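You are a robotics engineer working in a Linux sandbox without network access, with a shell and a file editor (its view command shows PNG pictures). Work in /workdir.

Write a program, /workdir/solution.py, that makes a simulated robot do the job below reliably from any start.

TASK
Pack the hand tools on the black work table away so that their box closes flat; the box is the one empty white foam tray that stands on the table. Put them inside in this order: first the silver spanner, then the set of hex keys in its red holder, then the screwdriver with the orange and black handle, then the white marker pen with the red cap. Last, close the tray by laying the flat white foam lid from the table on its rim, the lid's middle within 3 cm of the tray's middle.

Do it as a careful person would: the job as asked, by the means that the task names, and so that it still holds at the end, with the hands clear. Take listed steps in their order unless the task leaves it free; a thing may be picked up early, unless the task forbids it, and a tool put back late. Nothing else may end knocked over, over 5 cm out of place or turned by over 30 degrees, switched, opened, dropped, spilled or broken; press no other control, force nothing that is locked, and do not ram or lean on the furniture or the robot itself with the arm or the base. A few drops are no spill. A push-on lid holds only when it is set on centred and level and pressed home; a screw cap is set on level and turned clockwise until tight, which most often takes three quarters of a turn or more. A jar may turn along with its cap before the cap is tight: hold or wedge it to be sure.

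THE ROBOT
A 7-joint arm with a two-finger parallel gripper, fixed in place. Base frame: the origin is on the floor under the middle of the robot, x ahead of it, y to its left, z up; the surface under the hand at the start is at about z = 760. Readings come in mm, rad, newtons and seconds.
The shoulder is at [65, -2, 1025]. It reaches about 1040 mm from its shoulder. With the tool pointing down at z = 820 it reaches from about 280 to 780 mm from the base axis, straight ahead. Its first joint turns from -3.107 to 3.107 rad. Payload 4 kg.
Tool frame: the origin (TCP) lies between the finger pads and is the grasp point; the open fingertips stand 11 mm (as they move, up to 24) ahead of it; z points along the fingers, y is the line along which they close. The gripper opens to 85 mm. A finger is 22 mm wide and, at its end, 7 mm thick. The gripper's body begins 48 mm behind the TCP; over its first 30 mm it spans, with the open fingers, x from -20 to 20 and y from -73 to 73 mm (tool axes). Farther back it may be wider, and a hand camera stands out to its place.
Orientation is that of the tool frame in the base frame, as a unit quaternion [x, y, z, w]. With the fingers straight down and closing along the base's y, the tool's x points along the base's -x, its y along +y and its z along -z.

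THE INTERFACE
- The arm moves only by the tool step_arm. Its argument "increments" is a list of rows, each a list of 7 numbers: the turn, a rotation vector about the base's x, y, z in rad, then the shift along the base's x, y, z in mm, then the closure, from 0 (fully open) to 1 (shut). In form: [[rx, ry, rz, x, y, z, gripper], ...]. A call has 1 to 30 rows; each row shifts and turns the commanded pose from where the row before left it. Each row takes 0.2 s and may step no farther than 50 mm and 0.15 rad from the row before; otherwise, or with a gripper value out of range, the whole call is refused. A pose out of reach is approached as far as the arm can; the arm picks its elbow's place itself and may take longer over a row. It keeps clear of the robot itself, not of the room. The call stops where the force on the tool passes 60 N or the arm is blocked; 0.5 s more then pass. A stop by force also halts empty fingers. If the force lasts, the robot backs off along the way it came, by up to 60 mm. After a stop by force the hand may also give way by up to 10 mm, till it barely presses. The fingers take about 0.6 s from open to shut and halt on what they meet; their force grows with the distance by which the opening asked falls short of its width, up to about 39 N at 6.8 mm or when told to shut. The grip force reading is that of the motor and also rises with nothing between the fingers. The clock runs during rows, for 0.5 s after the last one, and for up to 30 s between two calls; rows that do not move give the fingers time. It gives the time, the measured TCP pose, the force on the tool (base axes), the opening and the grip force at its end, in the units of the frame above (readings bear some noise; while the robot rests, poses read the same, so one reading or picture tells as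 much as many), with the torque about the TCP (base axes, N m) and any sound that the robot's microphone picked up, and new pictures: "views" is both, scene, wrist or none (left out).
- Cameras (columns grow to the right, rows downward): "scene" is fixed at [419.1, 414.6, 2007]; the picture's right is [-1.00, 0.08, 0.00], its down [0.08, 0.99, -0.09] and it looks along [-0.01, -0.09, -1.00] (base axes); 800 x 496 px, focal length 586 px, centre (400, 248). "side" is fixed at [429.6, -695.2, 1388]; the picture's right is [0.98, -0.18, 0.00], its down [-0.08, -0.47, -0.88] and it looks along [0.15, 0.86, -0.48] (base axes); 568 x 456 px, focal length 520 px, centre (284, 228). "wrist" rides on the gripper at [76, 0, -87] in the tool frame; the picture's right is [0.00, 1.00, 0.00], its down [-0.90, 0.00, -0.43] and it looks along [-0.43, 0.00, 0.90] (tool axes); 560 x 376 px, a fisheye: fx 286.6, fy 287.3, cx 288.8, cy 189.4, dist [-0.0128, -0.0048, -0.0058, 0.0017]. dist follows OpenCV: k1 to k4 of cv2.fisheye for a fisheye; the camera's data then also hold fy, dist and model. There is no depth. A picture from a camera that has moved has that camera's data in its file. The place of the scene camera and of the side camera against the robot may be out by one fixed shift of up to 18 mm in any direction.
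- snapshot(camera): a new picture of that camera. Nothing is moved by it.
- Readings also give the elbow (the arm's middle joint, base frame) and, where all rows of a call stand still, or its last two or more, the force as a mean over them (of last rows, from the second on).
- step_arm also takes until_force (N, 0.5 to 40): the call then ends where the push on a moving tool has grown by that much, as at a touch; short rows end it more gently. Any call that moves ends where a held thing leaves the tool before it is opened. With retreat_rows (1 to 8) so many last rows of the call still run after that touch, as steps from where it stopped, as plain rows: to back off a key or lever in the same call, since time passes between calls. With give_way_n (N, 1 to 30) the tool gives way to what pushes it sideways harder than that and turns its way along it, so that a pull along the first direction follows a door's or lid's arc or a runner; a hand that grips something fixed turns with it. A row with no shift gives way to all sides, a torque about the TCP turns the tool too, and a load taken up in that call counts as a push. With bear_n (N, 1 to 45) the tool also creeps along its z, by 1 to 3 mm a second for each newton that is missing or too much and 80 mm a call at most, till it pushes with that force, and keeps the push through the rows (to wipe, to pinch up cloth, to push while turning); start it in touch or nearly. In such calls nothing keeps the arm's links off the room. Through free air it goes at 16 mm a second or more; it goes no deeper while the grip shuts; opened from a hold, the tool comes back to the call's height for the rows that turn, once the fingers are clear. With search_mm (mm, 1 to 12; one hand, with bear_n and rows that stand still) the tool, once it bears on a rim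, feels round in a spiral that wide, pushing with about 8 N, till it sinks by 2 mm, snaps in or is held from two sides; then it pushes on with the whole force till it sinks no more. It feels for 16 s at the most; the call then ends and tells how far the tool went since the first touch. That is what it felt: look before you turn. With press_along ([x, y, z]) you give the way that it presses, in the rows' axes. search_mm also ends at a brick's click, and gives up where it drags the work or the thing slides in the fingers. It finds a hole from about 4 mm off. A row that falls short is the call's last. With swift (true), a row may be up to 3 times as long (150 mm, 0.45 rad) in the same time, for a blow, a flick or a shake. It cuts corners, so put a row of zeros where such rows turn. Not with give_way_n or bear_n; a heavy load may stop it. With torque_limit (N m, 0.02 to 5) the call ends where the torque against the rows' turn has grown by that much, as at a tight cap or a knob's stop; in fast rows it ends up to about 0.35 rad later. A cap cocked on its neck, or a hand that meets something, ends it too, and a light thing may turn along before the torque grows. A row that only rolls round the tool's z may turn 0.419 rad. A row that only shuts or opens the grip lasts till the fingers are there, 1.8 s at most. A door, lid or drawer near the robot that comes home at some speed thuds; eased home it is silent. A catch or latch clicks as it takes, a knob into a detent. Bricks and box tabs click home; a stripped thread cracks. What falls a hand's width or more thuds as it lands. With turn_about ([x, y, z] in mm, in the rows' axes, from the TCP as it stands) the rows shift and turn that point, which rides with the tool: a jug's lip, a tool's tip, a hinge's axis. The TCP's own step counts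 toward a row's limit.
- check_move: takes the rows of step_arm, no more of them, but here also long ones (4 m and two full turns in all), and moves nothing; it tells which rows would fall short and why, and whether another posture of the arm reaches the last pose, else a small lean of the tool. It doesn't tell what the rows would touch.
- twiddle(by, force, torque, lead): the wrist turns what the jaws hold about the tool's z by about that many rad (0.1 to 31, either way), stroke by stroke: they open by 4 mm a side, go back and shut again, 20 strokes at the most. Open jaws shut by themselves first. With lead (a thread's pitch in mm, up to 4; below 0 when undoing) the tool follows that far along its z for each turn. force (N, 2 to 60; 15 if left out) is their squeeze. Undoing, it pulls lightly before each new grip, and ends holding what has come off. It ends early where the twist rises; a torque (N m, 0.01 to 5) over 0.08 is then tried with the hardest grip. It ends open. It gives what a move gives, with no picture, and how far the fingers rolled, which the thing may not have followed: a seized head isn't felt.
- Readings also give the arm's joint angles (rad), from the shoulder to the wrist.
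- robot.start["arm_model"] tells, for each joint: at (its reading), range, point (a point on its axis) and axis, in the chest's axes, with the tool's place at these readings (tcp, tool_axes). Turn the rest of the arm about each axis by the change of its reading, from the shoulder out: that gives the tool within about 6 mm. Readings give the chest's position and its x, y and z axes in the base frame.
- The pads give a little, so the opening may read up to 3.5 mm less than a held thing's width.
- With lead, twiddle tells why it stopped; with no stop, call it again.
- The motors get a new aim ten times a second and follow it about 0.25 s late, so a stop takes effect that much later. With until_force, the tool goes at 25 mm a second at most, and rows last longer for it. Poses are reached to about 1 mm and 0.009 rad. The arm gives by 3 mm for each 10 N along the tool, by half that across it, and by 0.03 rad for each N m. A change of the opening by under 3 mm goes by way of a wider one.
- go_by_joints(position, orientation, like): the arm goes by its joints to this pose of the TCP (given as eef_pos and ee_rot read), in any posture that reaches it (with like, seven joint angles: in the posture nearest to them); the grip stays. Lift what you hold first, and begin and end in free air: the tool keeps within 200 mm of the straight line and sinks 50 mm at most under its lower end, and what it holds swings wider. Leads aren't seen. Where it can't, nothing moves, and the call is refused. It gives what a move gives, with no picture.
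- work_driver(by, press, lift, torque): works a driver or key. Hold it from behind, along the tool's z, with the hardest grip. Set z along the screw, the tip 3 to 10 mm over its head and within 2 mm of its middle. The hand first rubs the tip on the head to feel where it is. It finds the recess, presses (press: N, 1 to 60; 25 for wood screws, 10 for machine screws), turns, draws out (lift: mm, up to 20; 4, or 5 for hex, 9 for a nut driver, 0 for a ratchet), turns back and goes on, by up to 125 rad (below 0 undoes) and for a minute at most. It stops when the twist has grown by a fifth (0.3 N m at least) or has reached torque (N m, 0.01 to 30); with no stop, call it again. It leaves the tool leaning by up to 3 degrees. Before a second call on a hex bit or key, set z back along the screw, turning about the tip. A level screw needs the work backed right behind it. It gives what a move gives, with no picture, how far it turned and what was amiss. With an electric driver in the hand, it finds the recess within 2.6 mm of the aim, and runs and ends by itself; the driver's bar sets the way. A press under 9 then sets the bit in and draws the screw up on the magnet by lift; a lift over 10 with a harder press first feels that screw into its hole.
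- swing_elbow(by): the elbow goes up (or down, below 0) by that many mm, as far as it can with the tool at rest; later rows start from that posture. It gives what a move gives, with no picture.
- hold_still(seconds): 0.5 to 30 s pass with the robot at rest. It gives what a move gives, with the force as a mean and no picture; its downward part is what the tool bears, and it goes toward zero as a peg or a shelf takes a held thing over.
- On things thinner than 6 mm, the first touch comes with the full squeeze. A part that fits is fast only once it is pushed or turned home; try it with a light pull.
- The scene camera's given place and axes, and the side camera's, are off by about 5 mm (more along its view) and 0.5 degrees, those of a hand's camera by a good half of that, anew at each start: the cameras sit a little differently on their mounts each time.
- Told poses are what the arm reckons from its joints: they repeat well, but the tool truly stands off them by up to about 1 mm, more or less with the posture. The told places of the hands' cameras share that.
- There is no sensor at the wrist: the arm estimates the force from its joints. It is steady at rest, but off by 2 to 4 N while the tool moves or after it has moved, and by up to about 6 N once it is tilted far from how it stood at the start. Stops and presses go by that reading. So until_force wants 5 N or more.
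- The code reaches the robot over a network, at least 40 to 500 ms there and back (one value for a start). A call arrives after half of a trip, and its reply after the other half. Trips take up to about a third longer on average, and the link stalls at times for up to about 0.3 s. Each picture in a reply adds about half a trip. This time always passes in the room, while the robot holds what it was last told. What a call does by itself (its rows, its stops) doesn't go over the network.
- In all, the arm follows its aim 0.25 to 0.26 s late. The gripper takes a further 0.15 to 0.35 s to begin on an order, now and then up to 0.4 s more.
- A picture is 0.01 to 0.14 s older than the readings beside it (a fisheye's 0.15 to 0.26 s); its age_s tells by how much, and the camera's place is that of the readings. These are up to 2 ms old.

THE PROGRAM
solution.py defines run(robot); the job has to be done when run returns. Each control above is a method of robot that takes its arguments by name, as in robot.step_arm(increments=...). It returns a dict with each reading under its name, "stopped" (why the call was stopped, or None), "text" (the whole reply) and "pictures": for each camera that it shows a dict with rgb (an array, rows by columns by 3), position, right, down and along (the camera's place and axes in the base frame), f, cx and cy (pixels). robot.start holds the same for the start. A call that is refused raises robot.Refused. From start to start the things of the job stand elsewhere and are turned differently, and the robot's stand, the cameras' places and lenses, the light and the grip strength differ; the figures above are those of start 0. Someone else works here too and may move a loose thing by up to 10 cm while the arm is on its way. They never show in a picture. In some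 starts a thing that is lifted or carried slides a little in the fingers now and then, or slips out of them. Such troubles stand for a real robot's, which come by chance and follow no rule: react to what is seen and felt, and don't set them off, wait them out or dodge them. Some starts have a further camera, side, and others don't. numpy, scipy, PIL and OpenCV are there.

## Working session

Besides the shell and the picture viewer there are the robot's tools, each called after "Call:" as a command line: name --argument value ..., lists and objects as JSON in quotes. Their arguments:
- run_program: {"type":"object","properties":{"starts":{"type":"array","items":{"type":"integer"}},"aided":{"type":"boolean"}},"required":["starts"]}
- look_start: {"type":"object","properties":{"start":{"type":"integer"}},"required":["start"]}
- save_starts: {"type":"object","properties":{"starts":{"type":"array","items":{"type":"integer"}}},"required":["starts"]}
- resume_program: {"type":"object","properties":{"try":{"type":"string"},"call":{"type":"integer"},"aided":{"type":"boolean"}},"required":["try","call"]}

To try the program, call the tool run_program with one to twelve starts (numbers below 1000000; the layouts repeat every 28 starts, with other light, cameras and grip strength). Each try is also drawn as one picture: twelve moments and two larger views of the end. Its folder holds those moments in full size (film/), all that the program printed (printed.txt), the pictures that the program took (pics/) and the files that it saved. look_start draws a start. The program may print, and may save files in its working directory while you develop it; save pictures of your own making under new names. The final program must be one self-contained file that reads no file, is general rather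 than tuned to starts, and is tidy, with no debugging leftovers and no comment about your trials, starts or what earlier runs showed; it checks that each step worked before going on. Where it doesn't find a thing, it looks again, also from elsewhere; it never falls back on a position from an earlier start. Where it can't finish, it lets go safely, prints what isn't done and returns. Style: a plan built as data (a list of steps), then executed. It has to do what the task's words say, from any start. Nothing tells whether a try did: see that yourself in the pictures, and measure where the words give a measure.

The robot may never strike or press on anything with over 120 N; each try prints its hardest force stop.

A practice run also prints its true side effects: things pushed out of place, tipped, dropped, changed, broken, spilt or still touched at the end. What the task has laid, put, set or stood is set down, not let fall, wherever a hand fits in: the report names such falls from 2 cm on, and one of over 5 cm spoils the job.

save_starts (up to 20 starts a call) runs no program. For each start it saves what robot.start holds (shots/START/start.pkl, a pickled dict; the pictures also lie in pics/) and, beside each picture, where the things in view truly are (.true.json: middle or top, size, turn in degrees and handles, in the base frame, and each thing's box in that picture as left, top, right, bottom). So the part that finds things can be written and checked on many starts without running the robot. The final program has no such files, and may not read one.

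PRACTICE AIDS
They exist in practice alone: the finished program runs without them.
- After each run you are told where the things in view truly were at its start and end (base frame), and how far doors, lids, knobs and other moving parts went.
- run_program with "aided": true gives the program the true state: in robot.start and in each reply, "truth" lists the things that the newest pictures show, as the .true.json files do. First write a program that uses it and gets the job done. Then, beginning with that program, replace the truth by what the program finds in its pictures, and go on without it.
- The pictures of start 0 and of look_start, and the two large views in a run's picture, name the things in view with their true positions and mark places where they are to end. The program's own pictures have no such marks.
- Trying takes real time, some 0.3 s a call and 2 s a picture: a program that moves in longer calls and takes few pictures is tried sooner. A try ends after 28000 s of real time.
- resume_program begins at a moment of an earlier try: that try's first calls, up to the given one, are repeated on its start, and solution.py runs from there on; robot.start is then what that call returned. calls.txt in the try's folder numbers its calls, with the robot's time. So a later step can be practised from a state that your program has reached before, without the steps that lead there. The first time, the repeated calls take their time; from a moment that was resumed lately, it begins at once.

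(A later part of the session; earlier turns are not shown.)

```bash
cd /workdir && ./mk.sh final && wc solution.py src/*.py && awk 'length>120' solution.py | wc -l && cat z_lid.py mk.sh
```

```text
  1788  10588  88233 solution.py
   210   1266   8366 src/a_head.py
    74    498   3997 src/b_kin.py
   363   2260  19082 src/c_vis.py
   187    963   8892 src/d_arm.py
   211   1434  11426 src/e_plan.py
   164   1263   9686 src/f_lid.py
   221   1253  11454 src/g_scout.py
   143    696   6246 src/h_job.py
   166    819   7821 src/i_close.py
    60    219   2136 src/j_run.py
    44    237   3069 src/z_dev.py
  3631  21496 180408 total
8
_follow=Arm.follow;_st=dict(leg=0,done=False)
def _f(self,path,step=40.):
    _follow(self,path,step)
    if self.load is not None and abs(self.rot[2,2])<.3 and not _st['done']:
        if 'want' not in _st:_st['want']=int(self.robot.start['pictures']['scene']['rgb'].sum()+SEED)%4
        if _st['leg']==_st['want']:
            _st['done']=True;o=self.opening;p=self.pos.copy();self.opening=85.
            self.send([[0]*6]*12);self.grip(o);print('LIDDROP leg',_st['leg'],self.robot.T['foam lid'],self.width)
        _st['leg']+=1
Arm.follow=_f
#!/bin/bash
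# ./mk.sh dev | final
cd /workdir
cat src/[a-y]_*.py > sol_v.py
if [ "$1" = final ]; then grep -v '#DEV' sol_v.py > solution.py; else cat sol_v.py src/z_dev.py > solution.py; fi
python3 -c "import ast;ast.parse(open('solution.py').read())"
```

```bash
cd /workdir && cat src/a_head.py src/b_kin.py src/d_arm.py
```

```text
"""Pack four hand tools into the foam tray, in order, and close it with the foam lid.

The tools are found by their colours, taken from above and set down side by side on the
tray's floor.  The lid is wider than the gripper opens, so it is slid over the table's edge,
pinched from the side, laid on the rim and pushed to the middle.

Lengths are in mm and angles in rad, in the base frame.  A "place" is (x, y, yaw); that of a
tool goes on with the height of its underside at the middle, and its slope.
"""
from contextlib import suppress
from dataclasses import dataclass, replace
from functools import cached_property, partial
from itertools import combinations, product
from typing import Callable

import cv2
import numpy as np
from scipy import ndimage, optimize
from scipy.spatial.transform import Rotation

UP = np.array([0.0, 0.0, 1.0])
TABLE_Z = 760.0
FOAM_HALF = np.array([200.0, 137.5])    # outline of both the tray and the lid
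FOAM_CORNER = 27.0
HOLLOW_HALF = np.array([164.0, 101.5])  # the tray's inside
HOLLOW_CORNER = 20.0
TRAY_FLOOR = 21.0                       # heights above the table
TRAY_LEDGE = 99.0
TRAY_RIM = 110.0
LID_THICK = 26.0
LID_WIDEST = 20.0                       # where its rounded edge shows against the table
WORK_DEPTH = 440.0                      # fixtures stand on the table beyond this, from its near edge
FULL_OPEN = 85.0


class Setback(Exception):
    """A step did not work out; it may be tried again after a fresh look."""


@dataclass(frozen=True)
class Tool:
    """A hand tool in its own frame: x along it, the origin at its middle."""
    name: str
    blocks: tuple       # its shape, as (x from, x to, half width, height)
    grip_x: float       # where it is gripped, near its centre of mass
    grip_leeway: float  # and how far from there it may be gripped at need
    grip_width: float
    most_roll: float    # how far the hand may lean to the side as it grips, in degrees
    looks: tuple        # (colour class, patches), a patch being (x from, x to, y from, y to)

    @property
    def height(self):
        return max(block[3] for block in self.blocks)

    @property
    def discs(self):
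        """Its footprint as a row of (x, y, radius)."""
        return np.concatenate([lattice(spread(x0 + half / 2, x1 - half / 2, 18), [0], [half])
                               for x0, x1, half, _ in self.blocks])

    @property
    def corners(self):
        return np.concatenate([lattice([x0, x1], [-half, half], [0, top]) for x0, x1, half, top in self.blocks])


def both_sides(x0, x1, y0, y1):
    return (x0, x1, y0, y1), (x0, x1, -y1, -y0)


SPANNER = Tool(
    "spanner", ((-89, 60, 11, 9), (60, 89, 16, 9)), 3.0, 50.0, 14.0, 0,
    (("pale", ((-20, 20, -6, 6),)), ("pale", ((-56, -22, -5, 5),)), ("pale", ((22, 56, -7, 7),)),
     ("pale", both_sides(64, 80, 8, 13) + ((58, 64, -7, 7),)),
     ("pale", both_sides(-84, -70, 7, 10) + ((-88, -85, -4, 4), (-66, -54, -5, 5))),
     ("ground", ((-60, 52, 12, 20),)), ("ground", ((-60, 52, -20, -12),)),
     ("ground", ((92, 104, -10, 10), (78, 86, -2, 2))), ("ground", ((-104, -92, -8, 8), (-80, -76, -2, 2))),
     ("not red", ((-90, -30, -8, 8),)), ("not red", ((30, 90, -8, 8),))))
HEX_KEYS = Tool(
    "hex key set", ((-53, 53, 18, 28),), 0.0, 35.0, 36.0, 20,
    (("red-framed", ((-18, 18, -17, 17),)), ("red-framed", ((-52, -22, -17, 17),)),
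     ("red-framed", ((22, 52, -17, 17),)),
     ("not red", both_sides(-50, 50, 20, 38)), ("not red", ((55, 71, -18, 18), (-71, -55, -18, 18)))))
SCREWDRIVER = Tool(
    "screwdriver", ((-103, 0, 17, 31), (0, 102, 4, 19)), -50.0, 35.0, 31.0, 30,
    (("orange", ((-24, -4, -12, 12),)), ("orange", ((-102, -90, -11, 11),)),
     ("black", ((-82, -31, -10, 10),)), ("pale", ((6, 80, -1, 1),)),
     ("not orange", both_sides(-24, -4, 17, 23) + both_sides(-99, -89, 19, 25)),
     ("ground", both_sides(8, 80, 8, 12))))
MARKER = Tool(
    "marker pen", ((-68, 68, 10, 19),), 0.0, 50.0, 18.0, 20,
    (("red", ((20, 42, -7, 7),)), ("red", ((42, 64, -7, 7),)), ("maybe red", ((-66, -62, -5, 5),)),
     ("white", ((-58, -22, -7, 7),)), ("white", ((-22, 14, -7, 7),)),
     ("not red", both_sides(20, 64, 13, 21) + ((71, 79, -8, 8),)),
     ("ground", both_sides(-58, 14, 13, 19))))
TOOLS = (SPANNER, HEX_KEYS, SCREWDRIVER, MARKER)


# ---------------------------------------------------------------- geometry

def wrap(angle, period=2 * np.pi):
    return (angle + period / 2) % period - period / 2


def ramp(value, low, high):
    return np.clip((value - low) / (high - low), 0.0, 1.0)


def heading(angle):
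    return np.stack([np.cos(angle), np.sin(angle)], -1)


def at_height(xy, z):
    xy = np.asarray(xy, float)
    return np.concatenate([xy, np.broadcast_to(z, xy.shape[:-1])[..., None]], -1)


def turn(axis, angle):
    """Rotation matrices about one axis, for an angle or an array of angles."""
    x, y, z = axis
    cross = np.array([[0, -z, y], [z, 0, -x], [-y, x, 0]], float)
    angle = np.asarray(angle, float)[..., None, None]
    return np.eye(3) + np.sin(angle) * cross + (1 - np.cos(angle)) * (cross @ cross)


def spin(xy, angle):
    xy = np.asarray(xy, float)
    c, s = np.cos(angle), np.sin(angle)
    return np.stack([c * xy[..., 0] - s * xy[..., 1], s * xy[..., 0] + c * xy[..., 1]], -1)


def to_world(place, xy):
    return spin(xy, place[..., 2]) + place[..., :2]


def to_local(place, xy):
    return spin(xy - place[..., :2], -place[..., 2])


def tool_frame(place):
    return place[..., [0, 1, 3]], turn(UP, place[..., 2]) @ turn((0, -1, 0), place[..., 4])


def tool_corners(tool, place):
    origin, axes = tool_frame(place)
    return origin + tool.corners @ axes.T


def lattice(*axes):
    """Every combination of the given values, one to a row."""
    return np.stack(np.meshgrid(*axes, indexing="ij"), -1).reshape(-1, len(axes)).astype(float)


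def spread(low, high, step):
    return np.linspace(low, high, int(np.ceil(abs(high - low) / step)) + 1)


def outside(xy, half, corner=0.0):
    """Signed distance from a rounded rectangle about the origin."""
    over = np.abs(xy) - (np.asarray(half) - corner)
    x, y = over[..., 0], over[..., 1]
    return np.hypot(np.maximum(x, 0), np.maximum(y, 0)) + np.minimum(np.maximum(x, y), 0) - corner


def off_foam(place, xy):
    """How far points lie outside the outline of the tray or the lid at a place."""
    return outside(to_local(place, xy), FOAM_HALF, FOAM_CORNER)


def off_tool(tool, place, xy):
    local = to_local(place, xy)
    return np.min([outside(local - [(x0 + x1) / 2, 0], [(x1 - x0) / 2, half]) for x0, x1, half, _ in tool.blocks], 0)


def foam_outline(step):
    """Points round the foam's outline, and the outward normals there."""
    a, b = FOAM_HALF - FOAM_CORNER
    cores, angles = [], []
    for side, (depth, half) in enumerate([(a, b), (b, a), (a, b), (b, a)]):
        angle = side * np.pi / 2
        along = spread(-half, half, step)
        bend = spread(0, np.pi / 2, step / FOAM_CORNER)[1:-1]
        cores += [spin(lattice([depth], along), angle), spin([depth, half], angle + 0 * bend)]
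        angles += [angle + 0 * along, angle + bend]
    normals = heading(np.concatenate(angles))
    return np.concatenate(cores) + FOAM_CORNER * normals, normals


def fingertip(width):
    """How far the fingertips stand ahead of the TCP at an opening."""
    return 11.0 + 0.925 * (np.sqrt(57.15 ** 2 - (width / 2 - 4.9) ** 2) - 43.0)


def hand_boxes(width):
    """The hand as boxes in the tool frame, (x from, x to, y from, y to, z from, z to)."""
    y, tip = width / 2, fingertip(width)
    finger = [(-11, 11, y, y + 8, tip - 18, tip), (-11, 11, y, y + 15, tip - 40, tip - 18),
              (-19, 19, y, y + 24, tip - 50, tip - 40), (-20, 20, y / 2, y + 32, tip - 66, tip - 50),
              (-20, 20, 0, 73, -100, tip - 66 - 0.3 * (FULL_OPEN - width))]
    other = [(x0, x1, -y1, -y0, z0, z1) for x0, x1, y0, y1, z0, z1 in finger]
    body = [(-56, 40, -38, 38, -140, -75), (62, 102, -16, 16, -120, -79), (-47, 82, -47, 47, -200, -135)]
    return finger + other, body


def hand_points(width, step):
    """Points that fill the hand's boxes, in the tool frame."""
    fingers, body = hand_boxes(width)
    return np.concatenate([lattice(spread(x0, x1, step), spread(y0, y1, step), spread(z0, z1, step))
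                           for x0, x1, y0, y1, z0, z1 in fingers + body])


# ---------------------------------------------------------------- the arm's model

class Kinematics:
    """Forward and inverse kinematics, for many postures at once (one to a row)."""

    def __init__(self, start):
        model, chest = start["arm_model"], np.array(start["chest position"])
        self.at = np.array(model["at"])
        self.low, self.high = np.array(model["range"]).T
        self.points = np.array(model["point"]) + chest
        self.axes = np.array([np.array(axis) / np.linalg.norm(axis) for axis in model["axis"]])
        self.tcp = np.array(model["tcp"]) + chest
        self.tool = Rotation.from_matrix(np.array(model["tool_axes"]).T).as_matrix()
        self.shoulder = np.append(self.points[0, :2], self.points[1, 2])
        self.upper_arm, self.forearm, self.hand = np.linalg.norm(
            np.diff([*self.points[[1, 3, 5]], self.tcp], axis=0), axis=1)

    def forward(self, joints):
        """The TCP, the tool's axes, and a point on each joint's axis with its direction."""
        rot, shift = np.tile(np.eye(3), (len(joints), 1, 1)), np.zeros((len(joints), 3))
        points, axes = [], []
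        for point, axis, angle in zip(self.points, self.axes, (joints - self.at).T):
            points.append(rot @ point + shift)
            axes.append(rot @ axis)
            rot = rot @ turn(axis, angle)
            shift = points[-1] - rot @ point
        return rot @ self.tcp + shift, rot @ self.tool, np.stack(points, 1), np.stack(axes, 1)

    def solve(self, joints, pos, rot, rounds=4):
        """The nearest postures that reach the poses, and the miss before the last round."""
        for _ in range(rounds):
            tcp, tool, points, axes = self.forward(joints)
            twist = 0.5 * np.cross(tool, rot, axis=-2).sum(-1)
            error = np.concatenate([(pos - tcp) / 300, twist], -1)
            jacobian = np.concatenate([np.cross(axes, tcp[:, None] - points) / 300, axes], -1)
            damped = jacobian.swapaxes(1, 2) @ jacobian + 1e-3 * np.eye(6)
            joints = joints + np.clip((jacobian @ np.linalg.solve(damped, error[..., None]))[..., 0], -0.3, 0.3)
        return joints, 300 * np.abs(error).max(-1)

    def wrist(self, pos, rot):
        return pos - self.hand * rot[..., 2]

    def stretch(self, pos, rot):
        """The distance from the shoulder to the wrist at a pose."""
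        return np.linalg.norm(self.wrist(pos, rot) - self.shoulder, axis=-1)

    def polar(self, pos):
        """Bearing and distance from the first joint's axis."""
        x, y = pos[..., 0] - self.shoulder[0], pos[..., 1] - self.shoulder[1]
        return np.arctan2(y, x), np.hypot(x, y)

    def posture(self, pos, rot, swivel=0.0, bend=1.0):
        """Postures for poses: the elbow is swivelled from the top, the wrist bent either way."""
        def zyz(m, sign):
            return (np.arctan2(sign * m[:, 1, 2], sign * m[:, 0, 2]), sign * np.arccos(np.clip(m[:, 2, 2], -1, 1)),
                    np.arctan2(sign * m[:, 2, 1], -sign * m[:, 2, 0]))

        a, b = self.upper_arm, self.forearm
        line = self.wrist(pos, rot) - self.shoulder
        length = np.linalg.norm(line, axis=-1)
        c = np.clip(length, a - b + 1, a + b - 1)
        elbow = np.arccos((c * c - a * a - b * b) / (2 * a * b))
        lean = np.arccos(line[:, 2] / length) - np.arccos((c * c + a * a - b * b) / (2 * a * c))
        upper = (Rotation.from_rotvec(line * (swivel / length)[:, None]).as_matrix()
                 @ turn(UP, np.arctan2(line[:, 1], line[:, 0])) @ turn((0, 1, 0), lean))
        q1, q2, q3 = zyz(upper, np.where((lean < 0) & (swivel == 0), -1.0, 1.0))
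        q5, q6, q7 = zyz((upper @ turn((0, 1, 0), elbow)).swapaxes(1, 2) @ rot @ turn(UP, np.pi), bend)
        return self.solve(np.stack([q1, q2, -q3, elbow, -q5, q6, -q7], -1), pos, rot, 6)

    def margin(self, joints):
        """How far the postures stay from the joints' ends."""
        return np.minimum(joints - self.low, self.high - joints).min(-1)


# ---------------------------------------------------------------- moving

FINGERS_DOWN = np.diag([1.0, -1.0, -1.0])
CAMERA_ON_TOOL = np.array([76.0, 0.0, -87.0])
SIGHT_ON_TOOL = np.array([-0.3, 0.0, 0.954])    # a line of sight that passes clear of the fingers
FULL_STRETCH = 724.0                            # from the shoulder to the wrist
TRAVEL_Z = TABLE_Z + TRAY_RIM + 65


def downward(yaw, pitch=0.0):
    """Fingers down with the tool's x along yaw, then leant towards that x by pitch."""
    return turn(UP, yaw) @ turn((0, -1, 0), pitch) @ FINGERS_DOWN


def blend(first, second, share):
    return Rotation.from_rotvec(share * Rotation.from_matrix(second @ first.T).as_rotvec()).as_matrix() @ first


def angle_between(first, second):
    return Rotation.from_matrix(second @ first.T).magnitude()


class Arm:
    """Moves of the real arm, each checked against its readings."""

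    def __init__(self, robot):
        self.robot = robot
        self.model = Kinematics(robot.start)
        self.opening = min(robot.start["gripper_width"], FULL_OPEN)
        self.load = None    # corners of what the hand holds, in the tool frame
        self.note(robot.start)

    def note(self, reading):
        self.reading = reading
        self.pos = np.array(reading["eef_pos"], float)
        self.rot = Rotation.from_quat(reading["ee_rot"]).as_matrix()
        self.joints = np.array(reading["joint angles"], float)
        self.width = reading["gripper_width"]

    def view(self, camera):
        if camera == "wrist":
            self.send([[0.0] * 6])
        return View(self.robot.snapshot(camera=camera)["pictures"][camera], self.reading, self.model, self.load)

    def send(self, rows, **options):
        """Run rows of turns and shifts at the present opening; tells whether they were stopped."""
        closure = float(np.clip(1 - self.opening / FULL_OPEN, 0, 1))
        for first in range(0, len(rows), 30):
            batch = [[*map(float, row), closure] for row in rows[first:first + 30]]
            self.note(self.robot.step_arm(increments=batch, **options))
            if self.reading["stopped"]:
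                return True
            if "out of reach" in self.reading["text"]:
                break
        return False

    def rows(self, path, step, turn_step=0.12):
        rows, pos, rot = [], self.pos, self.rot
        for next_pos, next_rot in path:
            twist, shift = Rotation.from_matrix(next_rot @ rot.T).as_rotvec(), next_pos - pos
            count = int(max(np.linalg.norm(shift) / step, np.linalg.norm(twist) / turn_step)) + 1
            rows += [np.append(twist, shift) / count] * count
            pos, rot = next_pos, next_rot
        return rows

    def is_at(self, pos, rot):
        return np.linalg.norm(pos - self.pos) < 7 and angle_between(self.rot, rot) < 0.05

    def follow(self, path, step=40.0):
        """Go along poses; if the last is not reached, wait for the arm, then make up for a small miss."""
        pos, rot = path[-1]
        stopped = self.send(self.rows(path, step))
        if not stopped and not self.is_at(pos, rot):
            self.send([[0.0] * 6] * 2)
            if not self.is_at(pos, rot) and np.linalg.norm(pos - self.pos) < 20:
                stopped = self.send(self.rows([(pos, rot)], step))
        if stopped:
            raise Setback(f"a move was cut short ({self.reading['stopped']})")
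        if not self.is_at(pos, rot):
            raise Setback("a move fell short")

    def move(self, pos, rot=None, step=40.0):
        self.follow([(pos, self.rot if rot is None else rot)], step)

    def feel(self, pos, rot, force=7.0, step=3.0):
        """Go slowly towards a pose; tells whether something stopped the tool on the way."""
        stopped = self.send(self.rows([(pos, rot)], step), until_force=force)
        if not stopped and not self.is_at(pos, rot):
            raise Setback("a move fell short")
        return stopped

    def grip(self, opening):
        self.opening = opening
        self.send([[0.0] * 6] * 3)

    def elbow_sag(self):
        """How far the elbow is below its highest place for the present pose."""
        highest = self.model.posture(self.pos[None], self.rot[None])[0][0]
        top, now = self.model.forward(np.array([highest, self.joints]))[2][:, 3, 2]
        return float(top - now)

    def raise_elbow(self):
        if self.elbow_sag() > 6:
            self.note(self.robot.swing_elbow(by=self.elbow_sag()))

    def predicts_room(self, path):
        """Whether the model follows a path from the present posture with room at the joints."""
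        joints = self.joints[None]
        for pos, rot in path:
            joints, miss = self.model.solve(joints, pos, rot, 5)
            if miss[0] > 2 or self.model.margin(joints)[0] < 0.05:
                return False
        return True

    def arc(self, pos, rot):
        """A path round the base to a pose; the tool turns the way that keeps the last joint in range."""
        (bearing0, radius0), (bearing1, radius1) = self.model.polar(self.pos), self.model.polar(pos)
        yaw0, yaw1 = (bearing + wrap(np.arctan2(r[1, 0], r[0, 0]) - bearing)
                      for r, bearing in ((self.rot, bearing0), (rot, bearing1)))
        lean0, lean1 = turn(UP, -yaw0) @ self.rot, turn(UP, -yaw1) @ rot
        count = int(max(np.linalg.norm(pos - self.pos) / 33, (abs(yaw1 - yaw0) + angle_between(lean0, lean1)) / 0.11))
        path = []
        for share in np.linspace(0, 1, count + 2)[1:]:
            bearing, radius, z, yaw = (a + share * (b - a) for a, b in (
                (bearing0, bearing1), (radius0, radius1), (self.pos[2], pos[2]), (yaw0, yaw1)))
            path.append((at_height(self.model.shoulder[:2] + radius * heading(bearing), z),
                         turn(UP, yaw) @ blend(lean0, lean1, share)))
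        return path

    def rise(self, z):
        """Go up to a height, drawing in where the arm would be stretched out."""
        if self.pos[2] < z - 3:
            pos = at_height(self.pos[:2], z)
            inward = at_height(-heading(self.model.polar(self.model.wrist(pos, self.rot))[0]), 0.0)
            while self.model.stretch(pos, self.rot) > FULL_STRETCH:
                pos = pos + 3 * inward
            self.move(pos)

    def repose(self, pos, rot, joints=None):
        """Go to a pose by the joints, in a given posture or else with the elbow up."""
        if joints is None:
            joints = self.model.posture(pos[None], rot[None])[0][0]
        self.note(self.robot.go_by_joints(position=pos.tolist(), like=joints.tolist(),
                                          orientation=Rotation.from_matrix(rot).as_quat().tolist()))
        if not self.is_at(pos, rot):
            raise Setback("a move by the joints fell short")

    def get_ready(self, bearing):
        """Take up an easy posture high over the table, with the fingers down."""
        self.rise(TRAVEL_Z + 90)
        for bearing, radius in product((bearing, self.model.polar(self.pos)[0]), (500, 600)):
            pos = at_height(self.model.shoulder[:2] + radius * heading(bearing), TRAVEL_Z + 110)
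            with suppress(self.robot.Refused):
                return self.repose(pos, downward(bearing, 0.2))
        raise Setback("the arm finds no way to an easy posture")

    def travel(self, pos, rot, then=()):
        """Go above the tray's height to a pose with the fingers down, from which the path `then` can follow."""
        self.rise(TRAVEL_Z)
        for remedy in (self.raise_elbow, partial(self.get_ready, self.model.polar(pos)[0]),
                       partial(self.repose, pos, rot)):
            path = self.arc(pos, rot)
            if self.rot[2, 2] < -0.4 and self.elbow_sag() < 80 and self.predicts_room([*path, *then]):
                return self.follow(path)
            remedy()
        if not self.predicts_room(then):
            raise Setback("the arm's joints have no room for a move")

    def look_at(self, point, distance, twist=0.0):
        """A picture of a point from the hand's camera, from as nearly above it as the arm allows."""
        leans = np.radians(np.arange(-15.0, 62.0, 2.0))
        rots = turn(UP, self.model.polar(point)[0]) @ turn((0, -1, 0), leans) @ downward(twist)
        sights = rots @ SIGHT_ON_TOOL
        poses = point - distance * sights - rots @ CAMERA_ON_TOOL
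        poses[:, 2] = np.maximum(poses[:, 2], TRAVEL_Z)
        joints, miss = self.model.posture(poses, rots)
        fine = (miss < 2) & (self.model.margin(joints) > 0.2) & (self.model.stretch(poses, rots) < 705)
        if not fine.any():
            raise Setback("a thing lies beyond the arm's reach")
        best = np.argmin(np.where(fine, sights[:, 2], 1))
        self.rise(TRAVEL_Z)
        if self.load is None:
            self.opening = FULL_OPEN
        self.travel(poses[best], rots[best])
        return self.view("wrist")
```

```bash
cd /workdir && cat src/g_scout.py src/h_job.py src/i_close.py src/j_run.py
```

```text
# ---------------------------------------------------------------- finding things

TRAY_OUTLINE_Z = TABLE_Z + TRAY_LEDGE, TABLE_Z + 5      # seen from above, seen from the side
LID_OUTLINE_Z = TABLE_Z + LID_WIDEST, TABLE_Z + 3
TRAY_RELIEF = 0.013
GOOD_FIT = 0.7
PASSABLE_FIT = 0.6
FAIR_FIT = 0.5


class Scout:
    """Looks for things with the cameras and keeps the bench up to date."""

    def __init__(self, arm, bench):
        self.arm, self.bench = arm, bench
        self.ahead = arm.model.polar(arm.pos)[0]
        self.tray_picture = self.lid_picture = None

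    def spot(self, bearing, radius):
        return at_height(self.arm.model.shoulder[:2] + radius * heading(self.ahead + bearing), TABLE_Z)

    def views(self, radius):
        """The scene camera's picture, and then as many others from elsewhere as are asked for."""
        yield self.arm.view("scene"), self.spot(-0.4, 350)
        for bearing in (0.6, 0.0, -0.6, -1.1, 1.0):
            yield self.arm.look_at(self.spot(bearing, radius), 420), self.spot(bearing, radius)
            yield self.arm.view("scene"), self.spot(-0.4, 350)

    def measure_foam(self, guess, heights):
        """The exact place of the tray or the lid near a guess, by the hand's camera."""
        for twist in (0.0, 0.5):
            view = self.arm.look_at(at_height(guess[:2], heights[0]), TABLE_Z + 430 - heights[0], twist)
            rough, fit = find_foam(view, heights[0], guess, 170)
            if fit < FAIR_FIT:
                return None
            place, support = fit_foam(view, rough, *heights)
            print("foam", place, fit, support, relief(view, place, heights[0]))  #DEV
            if support > 0.75:
                return at_height(place[:2], guess[2] + wrap(place[2] - guess[2], np.pi))
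            guess = at_height(rough[:2], guess[2])
        return None

    def locate_foam(self, name, last_seen, heights, hollow):
        if last_seen is not None and (place := self.measure_foam(last_seen, heights)) is not None:
            return place
        for view, centre in self.views(650):
            guess = None
            for _ in range(2):
                guess, fit = find_foam(view, heights[0], centre, 400 if view.on_hand else 750, guess)
                print("guess", name, guess, fit, guess is not None and relief(view, guess, heights[0]))  #DEV
                if fit > FAIR_FIT and (relief(view, guess, heights[0]) > TRAY_RELIEF) == hollow:
                    if (place := self.measure_foam(guess, heights)) is not None:
                        return place
        raise Setback(f"the {name} is not to be seen")

    def locate_tray(self):
        bench = self.bench
        tray = self.locate_foam("tray", bench.tray, TRAY_OUTLINE_Z, True)
        if bench.tray is not None:
            tray[2] = bench.tray[2] + wrap(tray[2] - bench.tray[2], np.pi)
            for place in bench.tools.values():
                if bench.in_hollow(place[:2]) > 0:
                    place[:3] = *to_world(tray, to_local(bench.tray, place[:2])), place[2] + tray[2] - bench.tray[2]
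        bench.tray, self.ahead = tray, self.arm.model.polar(tray)[0]
        self.tray_picture = self.arm.view("scene")

    def locate_lid(self):
        self.bench.lid = self.locate_foam("lid", self.bench.lid, LID_OUTLINE_Z, False)
        self.lid_picture = self.arm.view("scene")
        points, normals = foam_outline(30)
        around = at_height(to_world(self.bench.lid, points + 25 * normals), LID_OUTLINE_Z[0])
        self.tray_picture.blot_out(self.tray_picture.clear, around)     # lest its move be taken for the tray's

    def locate_stack(self):
        """Measure the lid on the tray; tells whether the picture bears out that it lies there."""
        bench = self.bench
        for twist in (0.0, 0.6):
            view = self.arm.look_at(at_height(bench.tray[:2], LID_ON_RIM_Z), 420, twist)
            lid, tray, stray = fit_stack(view, bench.lid, bench.tray)
            print("stack", lid, tray, stray, relief(view, lid, LID_ON_RIM_Z))  #DEV
            if stray < 2.0 and relief(view, lid, LID_ON_RIM_Z) < TRAY_RELIEF:
                bench.lid, bench.tray = lid, tray
                self.tray_picture = self.lid_picture = self.arm.view("scene")
                return True
        return False

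    def locate_leaning_lid(self):
        """Take the middle of the broadest white patch beside the tray for the lid's place."""
        bench, z = self.bench, TABLE_Z + TRAY_RIM / 2
        view = self.arm.look_at(at_height(bench.lid[:2], z), 400)
        top = TopView(view, bench.lid, 320, z, 4.0)
        beside = bench.in_sight(top.points, view.eye) & (off_foam(bench.tray, top.xy) > 15)
        breadth = ndimage.distance_transform_edt(top.draw(view.white) * top.clear * beside > 0.5) * top.step
        if breadth.max() < 50:
            raise Setback("the lid is not to be seen")
        bench.lid = at_height(top.xy[breadth > 0.9 * breadth.max()].mean(0), bench.lid[2])

    def locate_edge(self):
        border = np.empty((0, 2))
        for count, bearing in enumerate((-0.5, 0.0, 0.5, -0.8, 0.2), 1):
            view = self.arm.look_at(self.spot(bearing, 540), 400)
            border = np.concatenate([border, floor_border(view)])
            self.bench.edge = find_edge(border)
            print("edge", self.bench.edge)  #DEV
            if self.bench.edge is not None:
                self.note_tools(view, self.spot(bearing, 540), 380)
                if count >= 3:
                    return
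        raise Setback("the table's edge is not to be seen")

    def tray_has_moved(self):
        return has_moved(self.tray_picture, self.arm.view("scene"), self.bench.tray, TRAY_OUTLINE_Z[0])

    def check_lid_unmoved(self, z):
        if has_moved(self.lid_picture, self.arm.view("scene"), self.bench.lid, z):
            raise Setback("the lid is no longer where it was")

    def seek(self, view, centre, half, last=None):
        """The best match and its fit for each tool up to the last, if it lies flat on the table or on foam.

        The plainest tools are sought first and blotted out, lest a part of one be taken for another.
        """
        bench = self.bench

        def on_table(xy):
            return ((np.abs(bench.depth(xy) - WORK_DEPTH / 2) < WORK_DEPTH / 2 + 30)
                    & (np.minimum(off_foam(bench.tray, xy), off_foam(bench.lid, xy)) > 0))

        def on_foam(xy):
            return (bench.in_hollow(xy) > 0) | (off_foam(bench.lid, xy) < 0)

        found, step = {}, 1.5 if half < 300 else 2.5
        for tool in (HEX_KEYS, SCREWDRIVER, MARKER, SPANNER):
            surfaces = [(TABLE_Z, on_table)] + [(TABLE_Z + TRAY_FLOOR, on_foam)] * (tool in bench.lifted)
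            matches = []
            for z, allowed in surfaces:
                top = TopView(view, centre, half, z + tool.height / 2, step, on_foam=z > TABLE_Z)
                top.clear *= bench.in_sight(top.points, view.eye)
                matches.append(find_tool(top, tool, allowed))
            place, fit = max(matches, key=lambda found: found[1])
            print("  see", tool.name, place, round(fit, 2)) if fit > .45 else 0  #DEV
            found[tool] = (bench.lying(place) if fit else None), fit
            if tool is last:
                break
            if fit > GOOD_FIT:
                view.blot_out(view.clear, tool_corners(tool, found[tool][0]))
        return found

    def note_tools(self, view, centre, half, least=GOOD_FIT):
        """Note the tools that show clearly; tells which they are."""
        seen = {tool: place for tool, (place, fit) in self.seek(view, centre, half).items()
                if fit > GOOD_FIT or fit > least and self.bench.in_hollow(place[:2]) > 0}
        self.bench.tools.update(seen)
        return seen

    def is_near(self, tool, guess):
        """Take a close look at a spot, but stay high over far ones, where tall things may stand."""
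        if self.bench.in_hollow(guess[:2]) > 0:
            return self.is_in_tray(tool)
        point = at_height(guess[:2], TABLE_Z)
        view = self.arm.look_at(point, 290 if self.arm.model.polar(point)[1] < 660 else 430)
        return tool in self.note_tools(view, point, 260)

    def is_in_tray(self, tool):
        bench = self.bench
        for twist in (0.0, 0.7):
            view = self.arm.look_at(at_height(bench.tray[:2], TABLE_Z + TRAY_FLOOR), 340, twist)
            if tool in self.note_tools(view, bench.tray, 250, PASSABLE_FIT):
                return bench.in_hollow(bench.tools[tool][:2]) > 0
        return False

    def is_by_wall(self, tool, spot):
        """Look from three points above the tray's wall for a tool that may lean on it or lie on top of it."""
        bench = self.bench
        points, normals = foam_outline(10)
        wall = at_height(to_world(bench.tray, points - 35 * normals), TABLE_Z + TRAY_RIM / 2)
        nearest = np.linalg.norm(wall[:, :2] - spot[:2], axis=1).argmin()
        views = [self.arm.look_at(point, 330) for point in wall.take(nearest + np.array([-11, 0, 11]), 0, mode="wrap")]
        flat = [place for place, fit in (self.seek(view, spot, 280, tool)[tool] for view in views) if fit > GOOD_FIT]
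        agreed = [second for first, second in combinations(flat, 2) if np.linalg.norm(first[:2] - second[:2]) < 8]
        if not agreed:
            tops = [TopView(view, spot, 280, wall[0, 2], 1.5, on_foam=True) for view in views]
            place, fit = find_tool_in_space(tops, tool, lambda points: bench.gap_to_tray(points) > 1)
            print("  in space", place, fit)  #DEV
            if fit < PASSABLE_FIT:
                return False
            agreed = [place if place[3] > bench.lying(place)[3] + 14 else bench.lying(place)]
        bench.tools[tool] = agreed[0]
        return True

    def locate_tool(self, tool):
        bench = self.bench
        last_seen = bench.tools.pop(tool, None)
        if last_seen is not None:
            by_tray = tool in bench.lifted and off_foam(bench.tray, last_seen[:2]) < 90
            if by_tray and self.is_by_wall(tool, last_seen) or self.is_near(tool, last_seen):
                return
        for view, centre in self.views(520):
            guess, fit = self.seek(view, centre, 400 if view.on_hand else 750, tool)[tool]
            if fit > FAIR_FIT and self.is_near(tool, guess):
                return
        corners = to_world(bench.tray, lattice([-150, 150], [-90, 90]))
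        if not (self.is_near(tool, bench.lid) or any(self.is_by_wall(tool, corner) for corner in corners)):
            raise Setback(f"the {tool.name} is not to be seen")

    def confirm(self, tool):
        """Tells whether the hand sees a tool where it was, and refines its place; None if it is not clearly seen."""
        expected, view = self.bench.tools[tool], self.arm.view("wrist")
        place, fit = self.seek(view, expected, 170, tool)[tool]
        if fit < FAIR_FIT:
            return None
        along, aside = to_local(expected, place[:2])
        parallax = abs(to_local(expected, view.eye[:2])[0]) / (view.eye[2] - expected[3]) * tool.height / 2
        along -= np.clip(along, -parallax, parallax)
        askew = wrap(place[2] - expected[2], np.pi)
        if abs(along) > 25 or abs(aside) > 17 or abs(askew) > 0.22:
            return False if fit > PASSABLE_FIT else None
        self.bench.tools[tool] = np.array([*to_world(expected, [along, aside]), expected[2] + askew, *expected[3:]])
        return True


# ---------------------------------------------------------------- packing the tools

THIN = 12.0         # a tool below this height is gripped with the fingertips just bearing on the surface
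TIP_PRESS = 2.5


class Packer:
    """Takes the tools from where they lie and sets them down in the tray."""

    def __init__(self, arm, bench, scout):
        self.arm, self.bench, self.scout = arm, bench, scout
        self.held = None        # the grasp of the tool in the hand
        self.way_clear = None   # the pose that the lowered hand draws back to
        self.misses = 0

    def plan(self, grasps, tool):
        model, bench = self.arm.model, self.bench
        later = [plan_grasps(model, bench, other) for other in TOOLS[TOOLS.index(tool) + 1:] if other in bench.tools]
        return plan_berth(model, bench, grasps, later)

    def pack(self, tool):
        if self.scout.tray_has_moved():
            self.scout.locate_tray()
        self.scout.locate_tool(tool)
        grasps = plan_grasps(self.arm.model, self.bench, tool)
        self.misses += 1
        if not grasps or self.misses > 4:
            self.rake(tool)
            raise Setback(f"the {tool.name} had to be drawn clear")
        grasp, roll, berth = self.plan(grasps, tool)
        print("PLAN", tool.name, grasp.x, np.degrees([grasp.flip, grasp.pitch, grasp.roll, roll]), grasp.opening, berth)  #DEV
        self.pick(grasp)
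        for _ in range(3):
            self.carry(grasp.release(roll), berth)
            if not self.scout.tray_has_moved() and self.set_down(grasp.release(roll), berth):
                return
            self.scout.locate_tray()
            _, roll, berth = self.plan([grasp], tool)
        raise Setback("there is no room for it in the tray")

    def holds_tool(self):
        """Whether a tool is between the fingers; one that has gone is taken to lie beneath the hand."""
        arm = self.arm
        if self.held is not None and arm.width < 3:
            self.bench.tools[self.held.tool] = self.bench.lying(at_height((arm.pos + arm.rot @ arm.load.mean(0))[:2], 0.0))
            self.held = arm.load = None
        return self.held is not None

    def check_hold(self):
        if not self.holds_tool():
            raise Setback("it has slipped out of the fingers")

    def hover(self, pos, rot, opening):
        arm, hover = self.arm, pos - HOVER * rot[:, 2]
        arm.opening = opening
        arm.travel(at_height(hover[:2], max(TRAVEL_Z, hover[2])), rot, [(hover, rot), (pos, rot)])
        arm.move(hover, rot, 25)

    def rake(self, tool):
        """Draw a tool that cannot be taken where it lies out into the open, with the shut fingertips."""
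        arm = self.arm
        self.misses = 0
        pos, rot, creep, shift = plan_rake(arm.model, self.bench, tool)
        print("RAKE", pos, rot[:, 2], creep, shift)  #DEV
        self.hover(pos, rot, 0.0)
        if not arm.feel(pos, rot, step=5.0):
            arm.feel(pos + creep, rot)
        bottom = at_height(arm.pos[:2], pos[2] - tool.height - 4)
        if arm.feel(bottom, rot, force=6.0, step=2.0):
            arm.send([[0, 0, 0, 0, 0, max(bottom[2] - arm.pos[2], -PRESS_DEPTH)]])
        arm.feel(at_height((arm.pos + shift)[:2], max(bottom[2], arm.pos[2] - 2)), rot, force=20.0, step=5.0)
        self.bench.tools[tool][:2] += shift[:2] / 2
        self.way_clear = arm.pos - HOVER / 2 * rot[:, 2], rot
        self.draw_back()
        self.scout.locate_tray()

    def pick(self, grasp):
        arm, bench, tool = self.arm, self.bench, grasp.tool
        lying = bench.is_lying(bench.tools[tool])
        wary = lying and self.misses < 3    # after that, the looks from above count for more than the close ones
        self.hover(*grasp.pose(bench.tools[tool]), grasp.opening)
        if wary and not self.scout.confirm(tool):
            raise Setback(f"the {tool.name} is no longer where it was")

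        place = bench.tools[tool]
        pos, rot = grasp.pose(place)
        arm.move(pos - (tool.height + 15) * rot[:, 2], rot)
        self.way_clear = pos - HOVER / 2 * rot[:, 2], rot
        deeper = 8.0 if not lying else TIP_PRESS if tool.height < THIN else 0.0
        if arm.feel(pos + deeper * rot[:, 2], rot):
            if arm.pos[2] > pos[2] + 5:
                raise Setback("the fingers met something on the way down")
            arm.move(arm.pos + 2 * UP)
        if wary and self.scout.confirm(tool) is False:
            raise Setback(f"the {tool.name} is no longer where it was")
        arm.grip(0.0)
        if not 0.6 < arm.width / tool.grip_width < 1.7:
            arm.grip(grasp.opening)
            raise Setback(f"the {tool.name} is not between the fingers")

        self.held, self.misses, arm.load = grasp, 0, (tool_corners(tool, place) - pos) @ rot
        bench.lifted.add(tool)
        self.draw_back()
        self.check_hold()

    def draw_back(self):
        if self.way_clear is not None:
            pose, self.way_clear = self.way_clear, None
            self.arm.move(*pose, 12)
            self.arm.rise(TRAVEL_Z)

    def carry(self, grasp, place):
        pos, rot = grasp.pose(place)
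        self.arm.travel(at_height(pos[:2], TRAVEL_Z), rot, [(pos, rot)])
        self.check_hold()

    def set_down(self, grasp, place, leeway=14.0):
        """Lower the held tool till it is borne and let it go; tells whether it got far enough down."""
        arm = self.arm
        pos, rot = grasp.pose(place)
        arm.move(pos + 30 * UP, rot, 25)
        touched = arm.feel(pos + UP, rot, step=5.0)
        self.check_hold()
        if arm.pos[2] > pos[2] + leeway:
            return False
        if touched:
            arm.move(arm.pos + UP)
        arm.grip(max(grasp.opening, arm.width + 10))
        self.held = arm.load = None
        self.bench.tools[grasp.tool] = place.copy()
        self.way_clear = arm.pos - HOVER / 2 * rot[:, 2], rot
        self.draw_back()
        return True

    def let_go(self):
        """Put a held tool back where it was taken from, and draw the hand clear."""
        if self.holds_tool():
            place = self.bench.tools[self.held.tool]
            self.carry(self.held, place)
            self.set_down(self.held, place, np.inf)
        self.draw_back()


# ---------------------------------------------------------------- closing the tray

LID_SQUEEZE = 4.5   # the foam is pinched by this much only


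class Closer:
    """Brings the lid from the table onto the tray."""

    def __init__(self, arm, bench, scout):
        self.arm, self.bench, self.scout = arm, bench, scout
        self.chance = np.random.default_rng(0)
        self.trail = []         # the poses that the held lid has passed
        self.way_clear = []     # the poses that take the level hand into the open
        self.slipped = False

    def slide(self, shift, press, leaning=False):
        """Slide the lid along under a light press of the open fingertips."""
        arm, model, lid = self.arm, self.arm.model, self.bench.lid
        touch = at_height(lid[:2], TABLE_Z + LID_THICK + fingertip(FULL_OPEN))
        shift = at_height(shift, 0.0)
        rots = downward(model.polar(touch + shift / 2)[0], np.radians(np.arange(0, 50, 4)))
        above = at_height(lid[:2], TRAVEL_Z)
        rot = rots[np.argmax(np.maximum(model.stretch(above, rots), model.stretch(above + shift, rots)) < 700)]
        arm.opening = FULL_OPEN
        arm.travel(above, rot, [(touch, rot), (touch + shift / 2, rot), (touch + shift, rot)])
        if not leaning:
            arm.move(touch + 22 * UP, rot, 25)
            self.scout.check_lid_unmoved(LID_ON_TABLE_Z)
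        if not arm.feel(touch - 18 * UP, rot, force=6.0, step=2.0):
            raise Setback("the lid is not under the fingers")
        count = int(np.linalg.norm(shift) / 9) + 4
        arm.send([[0, 0, 0, 0, 0, -press], [0] * 6])
        arm.send([[0, 0, 0, *shift / count]] * count, **(dict(bear_n=7.0, press_along=[0, 0, -1]) if leaning else {}))
        self.bench.lid = at_height(arm.pos[:2], lid[2])
        arm.send([[0, 0, 0, 0, 0, 15]] * 2)

    def bring_to_edge(self):
        """Slide the lid until it juts out over the table's edge where it can be taken."""
        bench, moves = self.bench, None
        for slides in range(6):
            self.scout.locate_lid()
            moves = plan_lid_moves(self.arm.model, bench, self.chance, 1.0 + slides, moves)
            print("LIDPLAN", moves.cost, to_local(bench.edge, moves.source[:2]), moves.grip, moves.height, moves.bulge, moves.joints)  #DEV
            goal = moves.source[:2]
            if np.allclose(goal, bench.lid[:2]):
                return moves
            if bench.depth(bench.lid[:2]) > 200:    # the last stretch to the edge follows a fresh look
                goal = goal + spin([0, 150 - bench.depth(goal)], bench.edge[2])
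            self.slide(goal - bench.lid[:2], PRESS_DEPTH + 0.8 * slides)
        raise Setback("the lid does not slide to the table's edge")

    def holds_lid(self):
        """Whether the lid is between the fingers; if it has gone, it is taken to lie beneath where it was held."""
        arm = self.arm
        if self.trail and arm.width < LID_THICK - LID_SQUEEZE + 1.8:
            turned = arm.rot @ self.trail[0][1].T
            self.bench.lid = at_height((arm.pos + arm.rot @ arm.load.mean(0))[:2],
                                       self.bench.lid[2] + np.arctan2(turned[1, 0], turned[0, 0]))
            if arm.pos[2] > LID_ON_TABLE_Z + 60:
                self.way_clear, self.slipped = [(arm.pos - 40 * arm.rot[:, 2], arm.rot)], True
            arm.load, self.trail = None, []
        return bool(self.trail)

    def check_hold(self):
        if not self.holds_lid():
            raise Setback("the lid is not between the fingers")

    def retrieve(self):
        """Draw a lid that has slipped and leans on the tray away until it lies flat."""
        bench = self.bench
        for _ in range(3):
            if self.scout.measure_foam(bench.lid, LID_OUTLINE_Z) is not None:
                return
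            self.scout.locate_leaning_lid()
            along, across = to_local(bench.edge, bench.lid[:2])
            away = np.sign(along - to_local(bench.edge, bench.tray[:2])[0])
            self.slide(spin([150 * away, np.clip(120 - across, -100, 0)], bench.edge[2]), PRESS_DEPTH, leaning=True)

    def take(self, moves):
        arm = self.arm
        first, *rest = moves.way_in()
        arm.repose(*first, moves.joints)
        arm.opening, self.way_clear = LID_OPENING, [first]
        for leg in (rest[:-2], rest[-2:]):
            arm.follow(leg, 25)
            self.scout.check_lid_unmoved(LID_ON_TABLE_Z)
        self.way_clear = moves.way_in()[::-1]
        pos, rot = moves.pose(moves.source, LID_ON_TABLE_Z)
        if arm.feel(pos, rot, force=9.0, step=5.0):
            raise Setback("the fingers met something on the way to the lid")
        arm.grip(LID_THICK - LID_SQUEEZE)
        corners = lattice(*np.outer([*FOAM_HALF, LID_THICK / 2], [-1, 1]))
        arm.load = (at_height(to_world(moves.source, corners[:, :2]), pos[2] + corners[:, 2]) - pos) @ rot
        self.trail = [(pos, rot)]
        self.check_hold()

    def cover(self):
        arm, scout = self.arm, self.scout
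        if off_foam(self.bench.tray, self.bench.lid[:2]) < 40 and scout.locate_stack():
            return
        if self.slipped:
            self.slipped = False
            self.retrieve()
        if scout.tray_has_moved():
            scout.locate_tray()
        moves = self.bring_to_edge()
        self.take(moves)
        for index, leg in enumerate(moves.way_over(arm.model)):
            if index:
                arm.raise_elbow()
            arm.follow(leg, 25)
            self.trail += leg
            self.check_hold()
        if scout.tray_has_moved():
            raise Setback("the tray is no longer where it was")
        arm.feel(*moves.pose(moves.target, LID_ON_RIM_Z - 1), step=4.0)
        self.check_hold()
        if arm.pos[2] > LID_ON_RIM_Z + 8:
            raise Setback("the lid met something above the rim")
        self.bench.lid, self.trail, self.way_clear = moves.target, [], moves.way_out()
        self.let_go()

    def let_go(self):
        """Take a held lid back the way it came and lay it down; then draw the hand clear."""
        arm = self.arm
        if self.holds_lid():
            while len(self.trail) > 1:
                arm.follow(self.trail[:0:-1][:3], 25)
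                del self.trail[max(1, len(self.trail) - 3):]
            arm.feel(*self.trail.pop())
        if self.way_clear:
            arm.grip(max(arm.opening, LID_RELEASE))
            arm.load = None
            (first, *rest), self.way_clear = self.way_clear, []
            arm.move(*first, 10)
            arm.follow(rest or [first])

    def push(self):
        arm = self.arm
        begin, end, rot, arm.opening = plan_push(arm.model, self.bench)
        arm.travel(begin + 40 * UP, rot, [(begin, rot), (end, rot)])
        self.scout.check_lid_unmoved(LID_ON_RIM_Z)
        if not arm.feel(begin, rot, step=5.0):
            arm.feel(end, rot)
            shift = arm.pos - begin
            self.bench.lid = self.bench.lid + at_height(shift[:2] * (1 - 15 / np.linalg.norm(end - begin)), 0.0)
            arm.move(arm.pos - 8 * (end - begin) / np.linalg.norm(end - begin))
        arm.rise(begin[2] + 40)

    def centre(self):
        """Push the lid to the middle of the tray, with a fresh look before each push."""
        for pushes in range(4):
            if not self.scout.locate_stack():
                raise Setback("the lid is not to be seen on the tray")
            if self.is_within(10.0 + 4 * pushes, 0.06 + 0.02 * pushes):
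                return
            self.push()

    def is_within(self, distance, angle):
        lid, tray = self.bench.lid, self.bench.tray
        return np.linalg.norm(lid[:2] - tray[:2]) < distance and abs(wrap(lid[2] - tray[2], np.pi)) < angle

    def is_centred(self):
        return self.scout.locate_stack() and self.is_within(22.0, 0.15)


# ---------------------------------------------------------------- the plan

@dataclass(frozen=True)
class Step:
    goal: str
    act: Callable
    check: Callable
    tries: int = 3


def make_plan(arm, bench, scout, packer, closer):
    return [
        Step("find the tray", scout.locate_tray, lambda: bench.tray is not None),
        Step("find the lid", scout.locate_lid, lambda: bench.lid is not None),
        Step("find the table's edge", scout.locate_edge, lambda: bench.edge is not None),
        *(Step(f"put the {tool.name} into the tray", partial(packer.pack, tool), partial(scout.is_in_tray, tool), 12)
          for tool in TOOLS),
        Step("lay the lid on the tray", closer.cover, scout.locate_stack, 6),
        Step("centre the lid", closer.centre, closer.is_centred),
        Step("take the hand away", partial(arm.rise, TRAVEL_Z + 120), lambda: arm.pos[2] > TRAVEL_Z + 100),
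    ]


def carry_out(step, free_hand, troubles):
    """Try a step until its check passes; tells whether it does in the end."""
    for _ in range(step.tries):
        try:
            free_hand()
            step.act()
            if step.check():
                return True
        except troubles as trouble:
            print("SETBACK", trouble)  #DEV
            print(f"While trying to {step.goal}: {trouble}")
    with suppress(*troubles):
        free_hand()
        return step.check()
    return False


def run(robot):
    arm, bench = Arm(robot), Bench()
    scout = Scout(arm, bench)
    packer, closer = Packer(arm, bench, scout), Closer(arm, bench, scout)
    troubles = Setback, robot.Refused

    def free_hand():
        packer.let_go()
        closer.let_go()

    plan = make_plan(arm, bench, scout, packer, closer)
    for index, step in enumerate(plan):
        print("STEP", step.goal)  #DEV
        if not carry_out(step, free_hand, troubles):
            with suppress(*troubles):
                free_hand()
                arm.rise(TRAVEL_Z)
            print("Not done:", "; ".join(left.goal for left in plan[index:]))
            return
    print("The tools are in the tray and the lid lies on its rim.")
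```

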